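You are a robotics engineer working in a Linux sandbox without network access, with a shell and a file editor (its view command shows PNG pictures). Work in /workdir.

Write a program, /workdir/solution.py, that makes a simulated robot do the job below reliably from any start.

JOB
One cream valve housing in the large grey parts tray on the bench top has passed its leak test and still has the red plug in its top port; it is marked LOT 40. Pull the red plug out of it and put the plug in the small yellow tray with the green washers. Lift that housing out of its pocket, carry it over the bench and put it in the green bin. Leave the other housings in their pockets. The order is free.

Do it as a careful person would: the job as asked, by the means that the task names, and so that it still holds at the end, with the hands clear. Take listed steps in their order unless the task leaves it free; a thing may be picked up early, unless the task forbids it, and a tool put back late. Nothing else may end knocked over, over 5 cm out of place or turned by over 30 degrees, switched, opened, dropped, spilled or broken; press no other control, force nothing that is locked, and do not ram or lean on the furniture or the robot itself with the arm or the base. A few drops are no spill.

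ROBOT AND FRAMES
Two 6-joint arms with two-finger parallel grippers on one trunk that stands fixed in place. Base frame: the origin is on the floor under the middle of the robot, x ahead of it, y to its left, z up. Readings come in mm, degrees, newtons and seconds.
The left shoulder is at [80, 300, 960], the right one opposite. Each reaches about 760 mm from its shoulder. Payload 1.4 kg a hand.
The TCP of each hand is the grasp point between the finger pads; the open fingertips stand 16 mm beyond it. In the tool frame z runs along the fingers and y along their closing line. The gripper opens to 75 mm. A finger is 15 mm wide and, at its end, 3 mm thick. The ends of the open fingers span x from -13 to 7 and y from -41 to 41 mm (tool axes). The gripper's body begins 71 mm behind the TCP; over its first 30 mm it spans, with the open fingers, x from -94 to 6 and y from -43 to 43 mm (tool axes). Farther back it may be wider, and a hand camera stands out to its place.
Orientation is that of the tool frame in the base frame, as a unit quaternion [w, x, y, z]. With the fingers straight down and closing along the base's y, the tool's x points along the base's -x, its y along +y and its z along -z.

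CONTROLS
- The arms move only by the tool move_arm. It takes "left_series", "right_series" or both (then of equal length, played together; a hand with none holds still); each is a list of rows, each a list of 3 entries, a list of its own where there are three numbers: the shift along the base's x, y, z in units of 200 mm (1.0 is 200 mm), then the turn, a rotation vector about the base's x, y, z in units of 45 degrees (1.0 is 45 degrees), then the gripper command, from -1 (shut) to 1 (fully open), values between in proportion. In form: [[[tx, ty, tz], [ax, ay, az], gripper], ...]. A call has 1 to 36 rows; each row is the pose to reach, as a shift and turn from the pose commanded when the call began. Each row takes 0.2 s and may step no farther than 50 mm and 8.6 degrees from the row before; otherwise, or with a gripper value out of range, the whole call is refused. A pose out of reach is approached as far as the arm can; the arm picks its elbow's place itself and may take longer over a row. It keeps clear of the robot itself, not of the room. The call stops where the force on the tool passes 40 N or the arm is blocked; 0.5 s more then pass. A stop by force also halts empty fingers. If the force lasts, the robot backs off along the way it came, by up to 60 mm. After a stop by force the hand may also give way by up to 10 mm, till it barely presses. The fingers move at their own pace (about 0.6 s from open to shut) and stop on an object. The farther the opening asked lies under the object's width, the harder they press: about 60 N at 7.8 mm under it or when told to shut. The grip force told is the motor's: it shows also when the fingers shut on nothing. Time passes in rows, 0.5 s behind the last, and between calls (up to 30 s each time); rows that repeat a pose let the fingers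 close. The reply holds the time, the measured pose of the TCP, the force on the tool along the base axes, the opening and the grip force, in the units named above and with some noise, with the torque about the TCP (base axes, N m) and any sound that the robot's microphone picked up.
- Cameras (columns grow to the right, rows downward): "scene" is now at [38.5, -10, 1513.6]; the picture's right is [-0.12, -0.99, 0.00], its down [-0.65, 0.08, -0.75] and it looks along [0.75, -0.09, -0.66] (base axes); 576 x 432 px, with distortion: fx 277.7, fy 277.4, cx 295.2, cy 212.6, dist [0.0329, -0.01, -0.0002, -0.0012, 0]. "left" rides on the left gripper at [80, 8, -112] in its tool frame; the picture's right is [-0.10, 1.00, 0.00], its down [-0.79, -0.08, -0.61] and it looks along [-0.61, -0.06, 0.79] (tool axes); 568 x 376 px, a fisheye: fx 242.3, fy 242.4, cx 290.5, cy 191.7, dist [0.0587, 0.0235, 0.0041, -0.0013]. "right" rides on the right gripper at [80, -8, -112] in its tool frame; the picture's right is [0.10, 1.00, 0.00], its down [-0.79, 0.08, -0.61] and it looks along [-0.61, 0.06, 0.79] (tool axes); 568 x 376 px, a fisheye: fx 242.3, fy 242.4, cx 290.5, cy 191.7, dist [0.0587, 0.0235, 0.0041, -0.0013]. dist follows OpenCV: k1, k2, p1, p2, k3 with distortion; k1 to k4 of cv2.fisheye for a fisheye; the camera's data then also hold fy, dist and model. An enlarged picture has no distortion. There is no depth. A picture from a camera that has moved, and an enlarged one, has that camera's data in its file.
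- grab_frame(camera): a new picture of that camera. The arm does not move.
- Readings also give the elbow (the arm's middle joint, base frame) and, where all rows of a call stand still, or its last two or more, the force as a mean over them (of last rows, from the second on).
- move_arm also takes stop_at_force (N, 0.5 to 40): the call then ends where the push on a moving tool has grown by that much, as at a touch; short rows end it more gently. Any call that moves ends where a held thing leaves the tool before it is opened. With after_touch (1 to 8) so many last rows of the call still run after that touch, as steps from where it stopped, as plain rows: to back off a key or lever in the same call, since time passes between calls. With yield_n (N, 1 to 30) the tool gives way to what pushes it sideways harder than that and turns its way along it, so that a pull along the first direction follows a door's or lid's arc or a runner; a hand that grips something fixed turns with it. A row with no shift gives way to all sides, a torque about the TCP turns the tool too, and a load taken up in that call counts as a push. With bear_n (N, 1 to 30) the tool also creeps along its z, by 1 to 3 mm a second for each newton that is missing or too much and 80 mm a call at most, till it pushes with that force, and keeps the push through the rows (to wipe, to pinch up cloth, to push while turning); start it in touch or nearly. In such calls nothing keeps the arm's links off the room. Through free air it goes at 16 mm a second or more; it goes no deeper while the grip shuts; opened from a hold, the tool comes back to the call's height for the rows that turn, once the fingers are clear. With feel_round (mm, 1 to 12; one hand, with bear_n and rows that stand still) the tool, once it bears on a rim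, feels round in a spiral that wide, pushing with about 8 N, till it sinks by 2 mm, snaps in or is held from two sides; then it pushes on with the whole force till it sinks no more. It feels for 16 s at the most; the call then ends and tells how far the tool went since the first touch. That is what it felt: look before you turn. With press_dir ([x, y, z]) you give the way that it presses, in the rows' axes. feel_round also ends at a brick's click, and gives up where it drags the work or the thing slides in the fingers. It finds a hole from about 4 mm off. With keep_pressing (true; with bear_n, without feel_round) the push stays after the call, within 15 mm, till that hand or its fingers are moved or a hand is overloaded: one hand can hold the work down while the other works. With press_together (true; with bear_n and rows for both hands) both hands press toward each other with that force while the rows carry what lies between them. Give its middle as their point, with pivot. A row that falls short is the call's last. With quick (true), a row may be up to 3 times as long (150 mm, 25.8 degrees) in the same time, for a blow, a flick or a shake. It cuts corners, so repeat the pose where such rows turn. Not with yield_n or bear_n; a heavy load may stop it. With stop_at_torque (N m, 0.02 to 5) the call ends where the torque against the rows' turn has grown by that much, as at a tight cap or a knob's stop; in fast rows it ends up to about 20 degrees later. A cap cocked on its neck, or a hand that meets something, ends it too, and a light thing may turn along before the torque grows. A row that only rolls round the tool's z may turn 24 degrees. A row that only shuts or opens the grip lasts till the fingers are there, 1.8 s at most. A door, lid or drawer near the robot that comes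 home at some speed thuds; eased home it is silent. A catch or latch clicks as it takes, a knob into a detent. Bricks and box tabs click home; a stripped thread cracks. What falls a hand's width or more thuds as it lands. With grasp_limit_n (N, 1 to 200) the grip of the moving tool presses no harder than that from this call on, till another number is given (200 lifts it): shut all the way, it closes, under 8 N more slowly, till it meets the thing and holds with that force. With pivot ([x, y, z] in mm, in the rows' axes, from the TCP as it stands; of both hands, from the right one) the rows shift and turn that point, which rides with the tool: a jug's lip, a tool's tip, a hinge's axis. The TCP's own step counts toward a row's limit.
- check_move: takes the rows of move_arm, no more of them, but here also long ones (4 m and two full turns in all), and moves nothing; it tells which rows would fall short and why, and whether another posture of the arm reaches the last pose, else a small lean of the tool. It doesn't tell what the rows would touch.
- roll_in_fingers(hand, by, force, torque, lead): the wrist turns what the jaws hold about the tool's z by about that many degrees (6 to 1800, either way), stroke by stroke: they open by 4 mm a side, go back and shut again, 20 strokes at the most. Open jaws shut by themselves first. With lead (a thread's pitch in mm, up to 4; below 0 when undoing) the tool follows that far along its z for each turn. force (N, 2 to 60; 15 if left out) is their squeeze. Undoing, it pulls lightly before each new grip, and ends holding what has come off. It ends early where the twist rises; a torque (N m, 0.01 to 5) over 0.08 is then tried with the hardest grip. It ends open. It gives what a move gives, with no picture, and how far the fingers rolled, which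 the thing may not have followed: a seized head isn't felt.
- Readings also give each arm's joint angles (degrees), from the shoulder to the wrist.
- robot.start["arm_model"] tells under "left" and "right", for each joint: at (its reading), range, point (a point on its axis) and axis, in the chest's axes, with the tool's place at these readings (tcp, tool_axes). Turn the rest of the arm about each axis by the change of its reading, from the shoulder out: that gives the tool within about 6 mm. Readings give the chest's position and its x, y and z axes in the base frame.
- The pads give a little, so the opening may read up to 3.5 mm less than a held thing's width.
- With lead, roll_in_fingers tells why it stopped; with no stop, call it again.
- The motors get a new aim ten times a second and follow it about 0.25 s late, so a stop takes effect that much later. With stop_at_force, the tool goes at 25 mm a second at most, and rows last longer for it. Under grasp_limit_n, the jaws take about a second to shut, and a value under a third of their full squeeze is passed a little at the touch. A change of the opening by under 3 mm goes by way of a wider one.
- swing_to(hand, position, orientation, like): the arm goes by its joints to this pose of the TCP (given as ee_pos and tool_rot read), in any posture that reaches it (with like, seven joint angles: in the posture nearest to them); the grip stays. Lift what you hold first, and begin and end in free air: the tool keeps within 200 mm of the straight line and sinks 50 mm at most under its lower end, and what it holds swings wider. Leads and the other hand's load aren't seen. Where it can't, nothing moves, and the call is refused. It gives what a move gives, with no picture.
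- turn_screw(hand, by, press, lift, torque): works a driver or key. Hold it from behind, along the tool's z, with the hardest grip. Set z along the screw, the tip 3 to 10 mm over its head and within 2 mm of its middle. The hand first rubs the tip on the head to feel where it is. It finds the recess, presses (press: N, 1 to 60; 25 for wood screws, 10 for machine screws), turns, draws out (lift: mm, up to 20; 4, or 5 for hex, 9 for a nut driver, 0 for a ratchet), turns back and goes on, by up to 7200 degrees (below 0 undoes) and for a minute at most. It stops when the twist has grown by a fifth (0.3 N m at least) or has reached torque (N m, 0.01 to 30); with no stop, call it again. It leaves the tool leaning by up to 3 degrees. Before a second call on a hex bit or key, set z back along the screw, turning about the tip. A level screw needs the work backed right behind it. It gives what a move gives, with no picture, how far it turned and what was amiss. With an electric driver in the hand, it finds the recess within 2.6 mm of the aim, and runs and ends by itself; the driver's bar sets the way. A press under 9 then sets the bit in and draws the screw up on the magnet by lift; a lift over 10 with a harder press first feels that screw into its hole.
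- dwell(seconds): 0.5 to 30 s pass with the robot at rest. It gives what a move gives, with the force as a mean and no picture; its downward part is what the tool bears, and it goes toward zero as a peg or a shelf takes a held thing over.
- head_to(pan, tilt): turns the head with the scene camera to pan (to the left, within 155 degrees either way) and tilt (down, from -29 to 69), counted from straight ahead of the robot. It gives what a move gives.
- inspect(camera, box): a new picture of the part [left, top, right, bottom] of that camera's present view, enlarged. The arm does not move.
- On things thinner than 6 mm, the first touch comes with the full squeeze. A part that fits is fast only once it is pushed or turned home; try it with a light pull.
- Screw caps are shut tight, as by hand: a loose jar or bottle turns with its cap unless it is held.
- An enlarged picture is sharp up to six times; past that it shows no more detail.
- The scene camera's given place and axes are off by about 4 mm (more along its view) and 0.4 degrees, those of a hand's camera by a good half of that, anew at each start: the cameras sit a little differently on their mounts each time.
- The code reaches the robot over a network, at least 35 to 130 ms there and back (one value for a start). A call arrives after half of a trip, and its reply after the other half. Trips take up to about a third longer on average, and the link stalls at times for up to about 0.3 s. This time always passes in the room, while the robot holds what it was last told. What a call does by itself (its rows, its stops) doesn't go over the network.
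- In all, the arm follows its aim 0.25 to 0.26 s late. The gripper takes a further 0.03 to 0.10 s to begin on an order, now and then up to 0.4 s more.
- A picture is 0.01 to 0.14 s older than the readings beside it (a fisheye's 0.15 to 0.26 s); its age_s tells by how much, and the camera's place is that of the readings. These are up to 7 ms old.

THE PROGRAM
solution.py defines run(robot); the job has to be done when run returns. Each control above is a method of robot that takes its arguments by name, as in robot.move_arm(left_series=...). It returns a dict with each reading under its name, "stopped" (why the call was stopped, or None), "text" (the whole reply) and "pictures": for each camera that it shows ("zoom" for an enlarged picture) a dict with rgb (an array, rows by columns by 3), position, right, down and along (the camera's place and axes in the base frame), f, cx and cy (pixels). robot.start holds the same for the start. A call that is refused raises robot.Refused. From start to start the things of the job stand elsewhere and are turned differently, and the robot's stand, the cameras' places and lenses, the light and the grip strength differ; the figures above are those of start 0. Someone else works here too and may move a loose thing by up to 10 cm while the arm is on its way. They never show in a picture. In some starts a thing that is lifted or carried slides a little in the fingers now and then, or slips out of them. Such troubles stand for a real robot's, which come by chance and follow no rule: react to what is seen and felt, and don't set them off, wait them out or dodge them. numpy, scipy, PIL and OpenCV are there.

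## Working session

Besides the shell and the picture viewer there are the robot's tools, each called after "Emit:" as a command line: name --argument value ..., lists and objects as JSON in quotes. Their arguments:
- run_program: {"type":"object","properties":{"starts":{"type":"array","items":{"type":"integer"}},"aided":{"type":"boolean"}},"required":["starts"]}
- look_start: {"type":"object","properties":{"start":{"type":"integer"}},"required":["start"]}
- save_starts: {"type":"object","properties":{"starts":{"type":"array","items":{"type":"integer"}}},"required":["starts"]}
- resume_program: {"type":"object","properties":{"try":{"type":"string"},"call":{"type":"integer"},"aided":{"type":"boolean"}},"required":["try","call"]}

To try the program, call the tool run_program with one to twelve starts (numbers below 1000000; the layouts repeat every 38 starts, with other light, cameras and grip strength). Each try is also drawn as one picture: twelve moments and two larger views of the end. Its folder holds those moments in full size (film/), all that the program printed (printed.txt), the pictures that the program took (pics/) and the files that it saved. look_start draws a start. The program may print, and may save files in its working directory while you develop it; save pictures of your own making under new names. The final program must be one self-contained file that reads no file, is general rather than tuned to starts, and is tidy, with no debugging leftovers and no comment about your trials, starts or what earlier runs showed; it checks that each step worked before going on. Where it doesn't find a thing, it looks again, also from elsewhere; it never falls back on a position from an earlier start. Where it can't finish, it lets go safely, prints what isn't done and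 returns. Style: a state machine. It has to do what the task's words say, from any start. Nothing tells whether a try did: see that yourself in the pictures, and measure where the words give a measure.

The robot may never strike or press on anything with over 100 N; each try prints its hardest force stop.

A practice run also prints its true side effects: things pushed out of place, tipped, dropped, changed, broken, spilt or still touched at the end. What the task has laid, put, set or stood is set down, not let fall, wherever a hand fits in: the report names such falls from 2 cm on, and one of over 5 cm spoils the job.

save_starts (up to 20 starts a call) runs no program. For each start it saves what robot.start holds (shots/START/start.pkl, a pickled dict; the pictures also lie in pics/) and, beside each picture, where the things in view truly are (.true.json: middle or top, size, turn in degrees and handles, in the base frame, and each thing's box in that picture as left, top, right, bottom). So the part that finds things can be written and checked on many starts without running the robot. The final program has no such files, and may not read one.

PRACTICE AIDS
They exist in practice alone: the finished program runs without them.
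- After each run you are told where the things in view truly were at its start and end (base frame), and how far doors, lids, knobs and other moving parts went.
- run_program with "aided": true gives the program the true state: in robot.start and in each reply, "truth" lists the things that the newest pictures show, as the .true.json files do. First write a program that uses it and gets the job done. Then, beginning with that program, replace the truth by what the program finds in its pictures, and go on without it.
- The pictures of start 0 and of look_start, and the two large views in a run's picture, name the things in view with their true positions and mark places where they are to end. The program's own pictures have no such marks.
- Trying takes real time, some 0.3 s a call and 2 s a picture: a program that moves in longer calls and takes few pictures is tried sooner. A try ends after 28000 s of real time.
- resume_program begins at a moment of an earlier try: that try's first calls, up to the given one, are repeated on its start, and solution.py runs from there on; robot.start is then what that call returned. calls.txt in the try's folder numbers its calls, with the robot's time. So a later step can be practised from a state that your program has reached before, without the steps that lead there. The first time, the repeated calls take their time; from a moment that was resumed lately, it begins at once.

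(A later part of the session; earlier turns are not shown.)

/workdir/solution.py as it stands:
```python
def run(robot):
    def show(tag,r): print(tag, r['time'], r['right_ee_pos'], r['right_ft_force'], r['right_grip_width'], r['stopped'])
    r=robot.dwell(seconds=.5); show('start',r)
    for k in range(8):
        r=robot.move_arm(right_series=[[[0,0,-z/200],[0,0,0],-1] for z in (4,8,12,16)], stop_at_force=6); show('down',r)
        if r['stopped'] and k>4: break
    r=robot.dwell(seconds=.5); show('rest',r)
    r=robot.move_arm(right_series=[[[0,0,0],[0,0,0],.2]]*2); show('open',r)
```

Emit:
resume_program --try "016_start3" --call 137 --aided true

```text
start 3: the program ran to its end; ended at 151 s after 9 calls; force stops 0; side effects: none; picture: runs/017_start3/film.png
truly, at the start (base frame, mm): valve housing middle [476.0, 163.0, 960.0], turned 0.0 degrees; red port plug middle [471.0, 163.0, 993.0], turned 0.0 degrees; yellow small parts tray middle [479.0, 5.0, 912.0], turned -11.0 degrees; green parts bin middle [482.0, -191.0, 962.0], turned -92.0 degrees; valve housing middle [476.0, 373.0, 960.0], turned 0.0 degrees; parts tray middle [525.0, 320.0, 911.0], turned 90.0 degrees; top spares drawer middle [517.0, -363.0, 762.0], slid to 0.0 (shut 0.0, open 400.0); valve housing middle [476.0, 478.0, 960.0], turned 0.0 degrees; fibre sealing washer middle [454.0, 31.0, 905.0], turned -11.0 degrees; top tool drawer middle [517.0, 82.0, 762.0], slid to 0.0 (shut 0.0, open 400.0); fibre sealing washer middle [445.0, -7.0, 908.0], turned -11.0 degrees; fibre sealing washer middle [474.0, -2.0, 905.0], turned -11.0 degrees; fibre sealing washer middle [512.0, 16.0, 908.0], turned -11.0 degrees; rubber stamp middle [650.0, -385.0, 939.0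], turned -90.0 degrees; second spares drawer middle [511.0, -363.0, 589.0], slid to 0.0 (shut 0.0, open 400.0); fibre sealing washer middle [503.0, -23.0, 905.0], turned -11.0 degrees
truly, at the end (base frame, mm): valve housing middle [465.0, -214.0, 955.0], turned 172.0 degrees; red port plug middle [490.0, 3.0, 919.0], turned -81.0 degrees; yellow small parts tray middle [479.0, 5.0, 912.0], turned -11.0 degrees; green parts bin middle [482.0, -191.0, 962.0], turned -92.0 degrees; fibre sealing washer middle [442.0, -8.0, 905.0], turned -11.0 degrees; fibre sealing washer middle [445.0, -7.0, 908.0], turned -11.0 degrees; fibre sealing washer middle [503.0, -23.0, 905.0], turned -11.0 degrees; fibre sealing washer middle [474.0, -2.0, 905.0], turned -11.0 degrees; fibre sealing washer middle [454.0, 31.0, 905.0], turned -11.0 degrees; fibre sealing washer middle [512.0, 16.0, 908.0], turned -11.0 degrees; valve housing middle [476.0, 478.0, 960.0], turned 0.0 degrees; valve housing middle [475.0, 373.0, 960.0], turned 0.0 degrees; rubber stamp middle [650.0, -385.0, 939.0], turned -90.0 degrees; top spares drawer middle [517.0, -363.0, 762.0], slid to 0.0 (shut 0.0, open 400.0); parts tray middle [525.0, 320.0, 911.0], turned 90.0 degrees; parts scale middle [775.0, -175.0, 909.0], turned -90.0 degrees
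truly, parts that move: top spares drawer slides from 0 (shut) to 400 (open) mm: 0 at the start, 0 to 0 on the way, 0 at the end; top tool drawer slides from 0 (shut) to 400 (open) mm: 0 at the start, 0 to 0 on the way, 0 at the end; second spares drawer slides from 0 (shut) to 400 (open) mm: 0 at the start, 0 to 0 on the way, 0 at the end; second tool drawer slides from 0 (shut) to 400 (open) mm: 0 at the start, 0 to 0 on the way, 0 at the end
start 142.5 [430.2, -194.1, 1045.9] [-0.8, -1.0, -1.0] 31.0 None
down 143.6 [426.3, -195.1, 1041.2] [0.4, -0.6, -3.7] 31.0 stopped in row 2 (right hand): the force on the tool changed by as much as was asked; the commanded pose now lies on the row's line, as far along as the tool got
down 144.6 [423.3, -197.5, 1036.2] [-1.8, -0.2, -2.2] 31.0 stopped in row 3 (right hand): the force on the tool changed by as much as was asked; the commanded pose now lies on the row's line, as far along as the tool got
down 145.7 [419.2, -198.6, 1032.1] [-2.1, -0.2, -1.7] 31.0 stopped in row 2 (right hand): the force on the tool changed by as much as was asked; the commanded pose now lies on the row's line, as far along as the tool got
down 146.8 [415.0, -200.0, 1026.8] [-3.4, -1.9, -3.7] 31.0 stopped in row 3 (right hand): the force on the tool changed by as much as was asked; the commanded pose now lies on the row's line, as far along as the tool got
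down 147.9 [411.0, -200.9, 1021.7] [-3.4, -1.4, -4.2] 31.0 stopped in row 3 (right hand): the force on the tool changed by as much as was asked; the commanded pose now lies on the row's line, as far along as the tool got
down 149.1 [409.8, -201.5, 1015.5] [-2.9, -1.2, -2.6] 31.0 stopped in row 3 (right hand): the force on the tool changed by as much as was asked; the commanded pose now lies on the row's line, as far along as the tool got
rest 150.2 [412.1, -200.9, 1016.8] [0.8, 0.5, -1.0] 31.0 None
open 151.3 [412.4, -201.0, 1017.1] [-2.3, -0.6, -1.7] 45.4 None
```

```bash
cd /workdir && cat > dev/x1.py <<'E'
def run(robot):
    def show(tag,r): print(tag, r['time'], r['right_ee_pos'], r['right_ft_force'], r['right_wrist_torque'], r['right_grip_width'], (r['stopped'] or '')[:40], [(t['centre'],t['tilt']) for t in r['truth'] if t['name']=='valve housing' and t['centre'][1]<0])
    r=robot.dwell(seconds=.5); show('start',r)
    r=robot.move_arm(right_series=[[[0,0,-z/200],[0,0,0],-1] for z in (10,20,30)]); show('down',r)
    for k in range(12):
        r=robot.move_arm(right_series=[[[0,0,-z/200],[0,0,0],-1] for z in (3,6)]); show('down',r)
        if r['stopped'] or r['right_ft_force'][2]>22: break
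    r=robot.dwell(seconds=.5); show('rest',r)
    r=robot.move_arm(right_series=[[[0,0,0],[0,0,0],.2]]*2); show('open',r)
E
cp dev/x1.py solution.py
```

```text
(no output)
```

Emit:
resume_program --try "016_start3" --call 137 --aided true

```text
start 3: the program ran to its end; ended at 158 s after 16 calls; force stops 0; side effects: none; picture: runs/018_start3/film.png
truly, at the start (base frame, mm): valve housing middle [476.0, 163.0, 960.0], turned 0.0 degrees; red port plug middle [471.0, 163.0, 993.0], turned 0.0 degrees; yellow small parts tray middle [479.0, 5.0, 912.0], turned -11.0 degrees; green parts bin middle [482.0, -191.0, 962.0], turned -92.0 degrees; valve housing middle [476.0, 373.0, 960.0], turned 0.0 degrees; parts tray middle [525.0, 320.0, 911.0], turned 90.0 degrees; top spares drawer middle [517.0, -363.0, 762.0], slid to 0.0 (shut 0.0, open 400.0); valve housing middle [476.0, 478.0, 960.0], turned 0.0 degrees; fibre sealing washer middle [454.0, 31.0, 905.0], turned -11.0 degrees; top tool drawer middle [517.0, 82.0, 762.0], slid to 0.0 (shut 0.0, open 400.0); fibre sealing washer middle [445.0, -7.0, 908.0], turned -11.0 degrees; fibre sealing washer middle [474.0, -2.0, 905.0], turned -11.0 degrees; fibre sealing washer middle [512.0, 16.0, 908.0], turned -11.0 degrees; rubber stamp middle [650.0, -385.0, 939.0], turned -90.0 degrees; second spares drawer middle [511.0, -363.0, 589.0], slid to 0.0 (shut 0.0, open 400.0); fibre sealing washer middle [503.0, -23.0, 905.0], turned -11.0 degrees
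truly, at the end (base frame, mm): valve housing middle [519.0, -187.0, 956.0], turned -178.0 degrees; red port plug middle [490.0, 3.0, 919.0], turned -81.0 degrees; yellow small parts tray middle [479.0, 5.0, 912.0], turned -11.0 degrees; green parts bin middle [482.0, -191.0, 962.0], turned -92.0 degrees; fibre sealing washer middle [503.0, -23.0, 905.0], turned -11.0 degrees; fibre sealing washer middle [445.0, -7.0, 908.0], turned -11.0 degrees; fibre sealing washer middle [474.0, -2.0, 905.0], turned -11.0 degrees; fibre sealing washer middle [512.0, 16.0, 908.0], turned -11.0 degrees; fibre sealing washer middle [515.0, 17.0, 905.0], turned -11.0 degrees; fibre sealing washer middle [454.0, 31.0, 905.0], turned -11.0 degrees; parts scale tare button middle [689.0, -230.0, 919.0], slid to -0.0 (shut 0.0, open 2.0); top spares drawer middle [517.0, -363.0, 762.0], slid to 0.0 (shut 0.0, open 400.0); valve housing middle [476.0, 478.0, 960.0], turned 0.0 degrees; rubber stamp middle [650.0, -385.0, 939.0], turned -90.0 degrees; valve housing middle [475.0, 373.0, 960.0], turned 0.0 degrees; parts scale middle [775.0, -175.0, 909.0], turned -90.0 degrees
truly, parts that move: top spares drawer slides from 0 (shut) to 400 (open) mm: 0 at the start, 0 to 0 on the way, 0 at the end; top tool drawer slides from 0 (shut) to 400 (open) mm: 0 at the start, 0 to 0 on the way, 0 at the end; second spares drawer slides from 0 (shut) to 400 (open) mm: 0 at the start, 0 to 0 on the way, 0 at the end; parts scale tare button slides from 0 (shut) to 2 (open) mm: -0 at the start, -0 to -0 on the way, -0 at the end
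start 142.5 [430.1, -194.0, 1045.7] [-0.7, -1.5, 0.1] [0.01, 0.12, 0.02] 31.1  [([487.0, -197.0, 1004.0], 3)]
down 143.7 [431.4, -193.7, 1012.2] [4.6, 2.1, 1.6] [0.0, 0.12, 0.01] 31.1  [([488.0, -197.0, 969.0], 4)]
down 144.7 [431.5, -193.6, 1007.6] [4.2, 0.6, 0.5] [0.0, 0.14, 0.0] 31.1  [([488.0, -196.0, 965.0], 4)]
down 145.6 [430.5, -193.6, 1000.2] [4.2, 1.5, 1.3] [0.02, 0.14, -0.02] 31.1  [([487.0, -197.0, 957.0], 4)]
down 146.6 [432.4, -193.4, 999.0] [3.5, 0.9, 2.3] [0.02, 0.11, 0.02] 31.1  [([490.0, -196.0, 957.0], 3)]
down 147.6 [434.3, -192.5, 997.8] [3.1, 0.4, 3.0] [0.1, 0.12, 0.03] 31.1  [([492.0, -195.0, 957.0], 3)]
down 148.5 [437.3, -191.9, 997.4] [5.7, 1.3, 4.8] [0.12, 0.19, 0.04] 31.1  [([496.0, -194.0, 957.0], 2)]
down 149.5 [441.4, -190.2, 996.2] [4.4, 1.2, 6.8] [0.12, 0.08, 0.01] 31.0  [([500.0, -192.0, 957.0], 2)]
down 150.4 [443.4, -189.5, 995.6] [2.4, -0.1, 6.8] [0.13, 0.09, 0.06] 31.0  [([502.0, -191.0, 957.0], 1)]
down 151.4 [448.0, -188.6, 994.9] [2.8, 0.8, 7.4] [0.19, 0.06, 0.06] 31.0  [([507.0, -190.0, 956.0], 1)]
down 152.4 [452.1, -186.8, 994.2] [1.0, 0.4, 9.2] [0.19, -0.01, 0.08] 31.0  [([511.0, -188.0, 956.0], 0)]
down 153.3 [452.5, -187.2, 993.6] [-1.5, -0.1, 11.1] [0.15, 0.02, 0.06] 31.0  [([512.0, -188.0, 956.0], 0)]
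down 154.3 [457.4, -186.1, 992.8] [-0.3, 0.1, 12.0] [-0.11, -0.03, -0.03] 31.0  [([517.0, -187.0, 956.0], 0)]
down 155.3 [459.9, -186.1, 992.2] [-2.0, -0.2, 13.1] [-0.06, 0.0, -0.04] 31.0  [([520.0, -187.0, 956.0], 0)]
rest 156.3 [459.9, -186.1, 992.2] [-0.6, -1.0, 11.9] [-0.01, -0.02, 0.0] 31.0  [([520.0, -187.0, 956.0], 0)]
open 157.5 [438.1, -192.5, 950.7] [2.0, 0.1, 0.6] [-0.03, -0.03, 0.0] 45.2  [([519.0, -187.0, 956.0], 0)]
```

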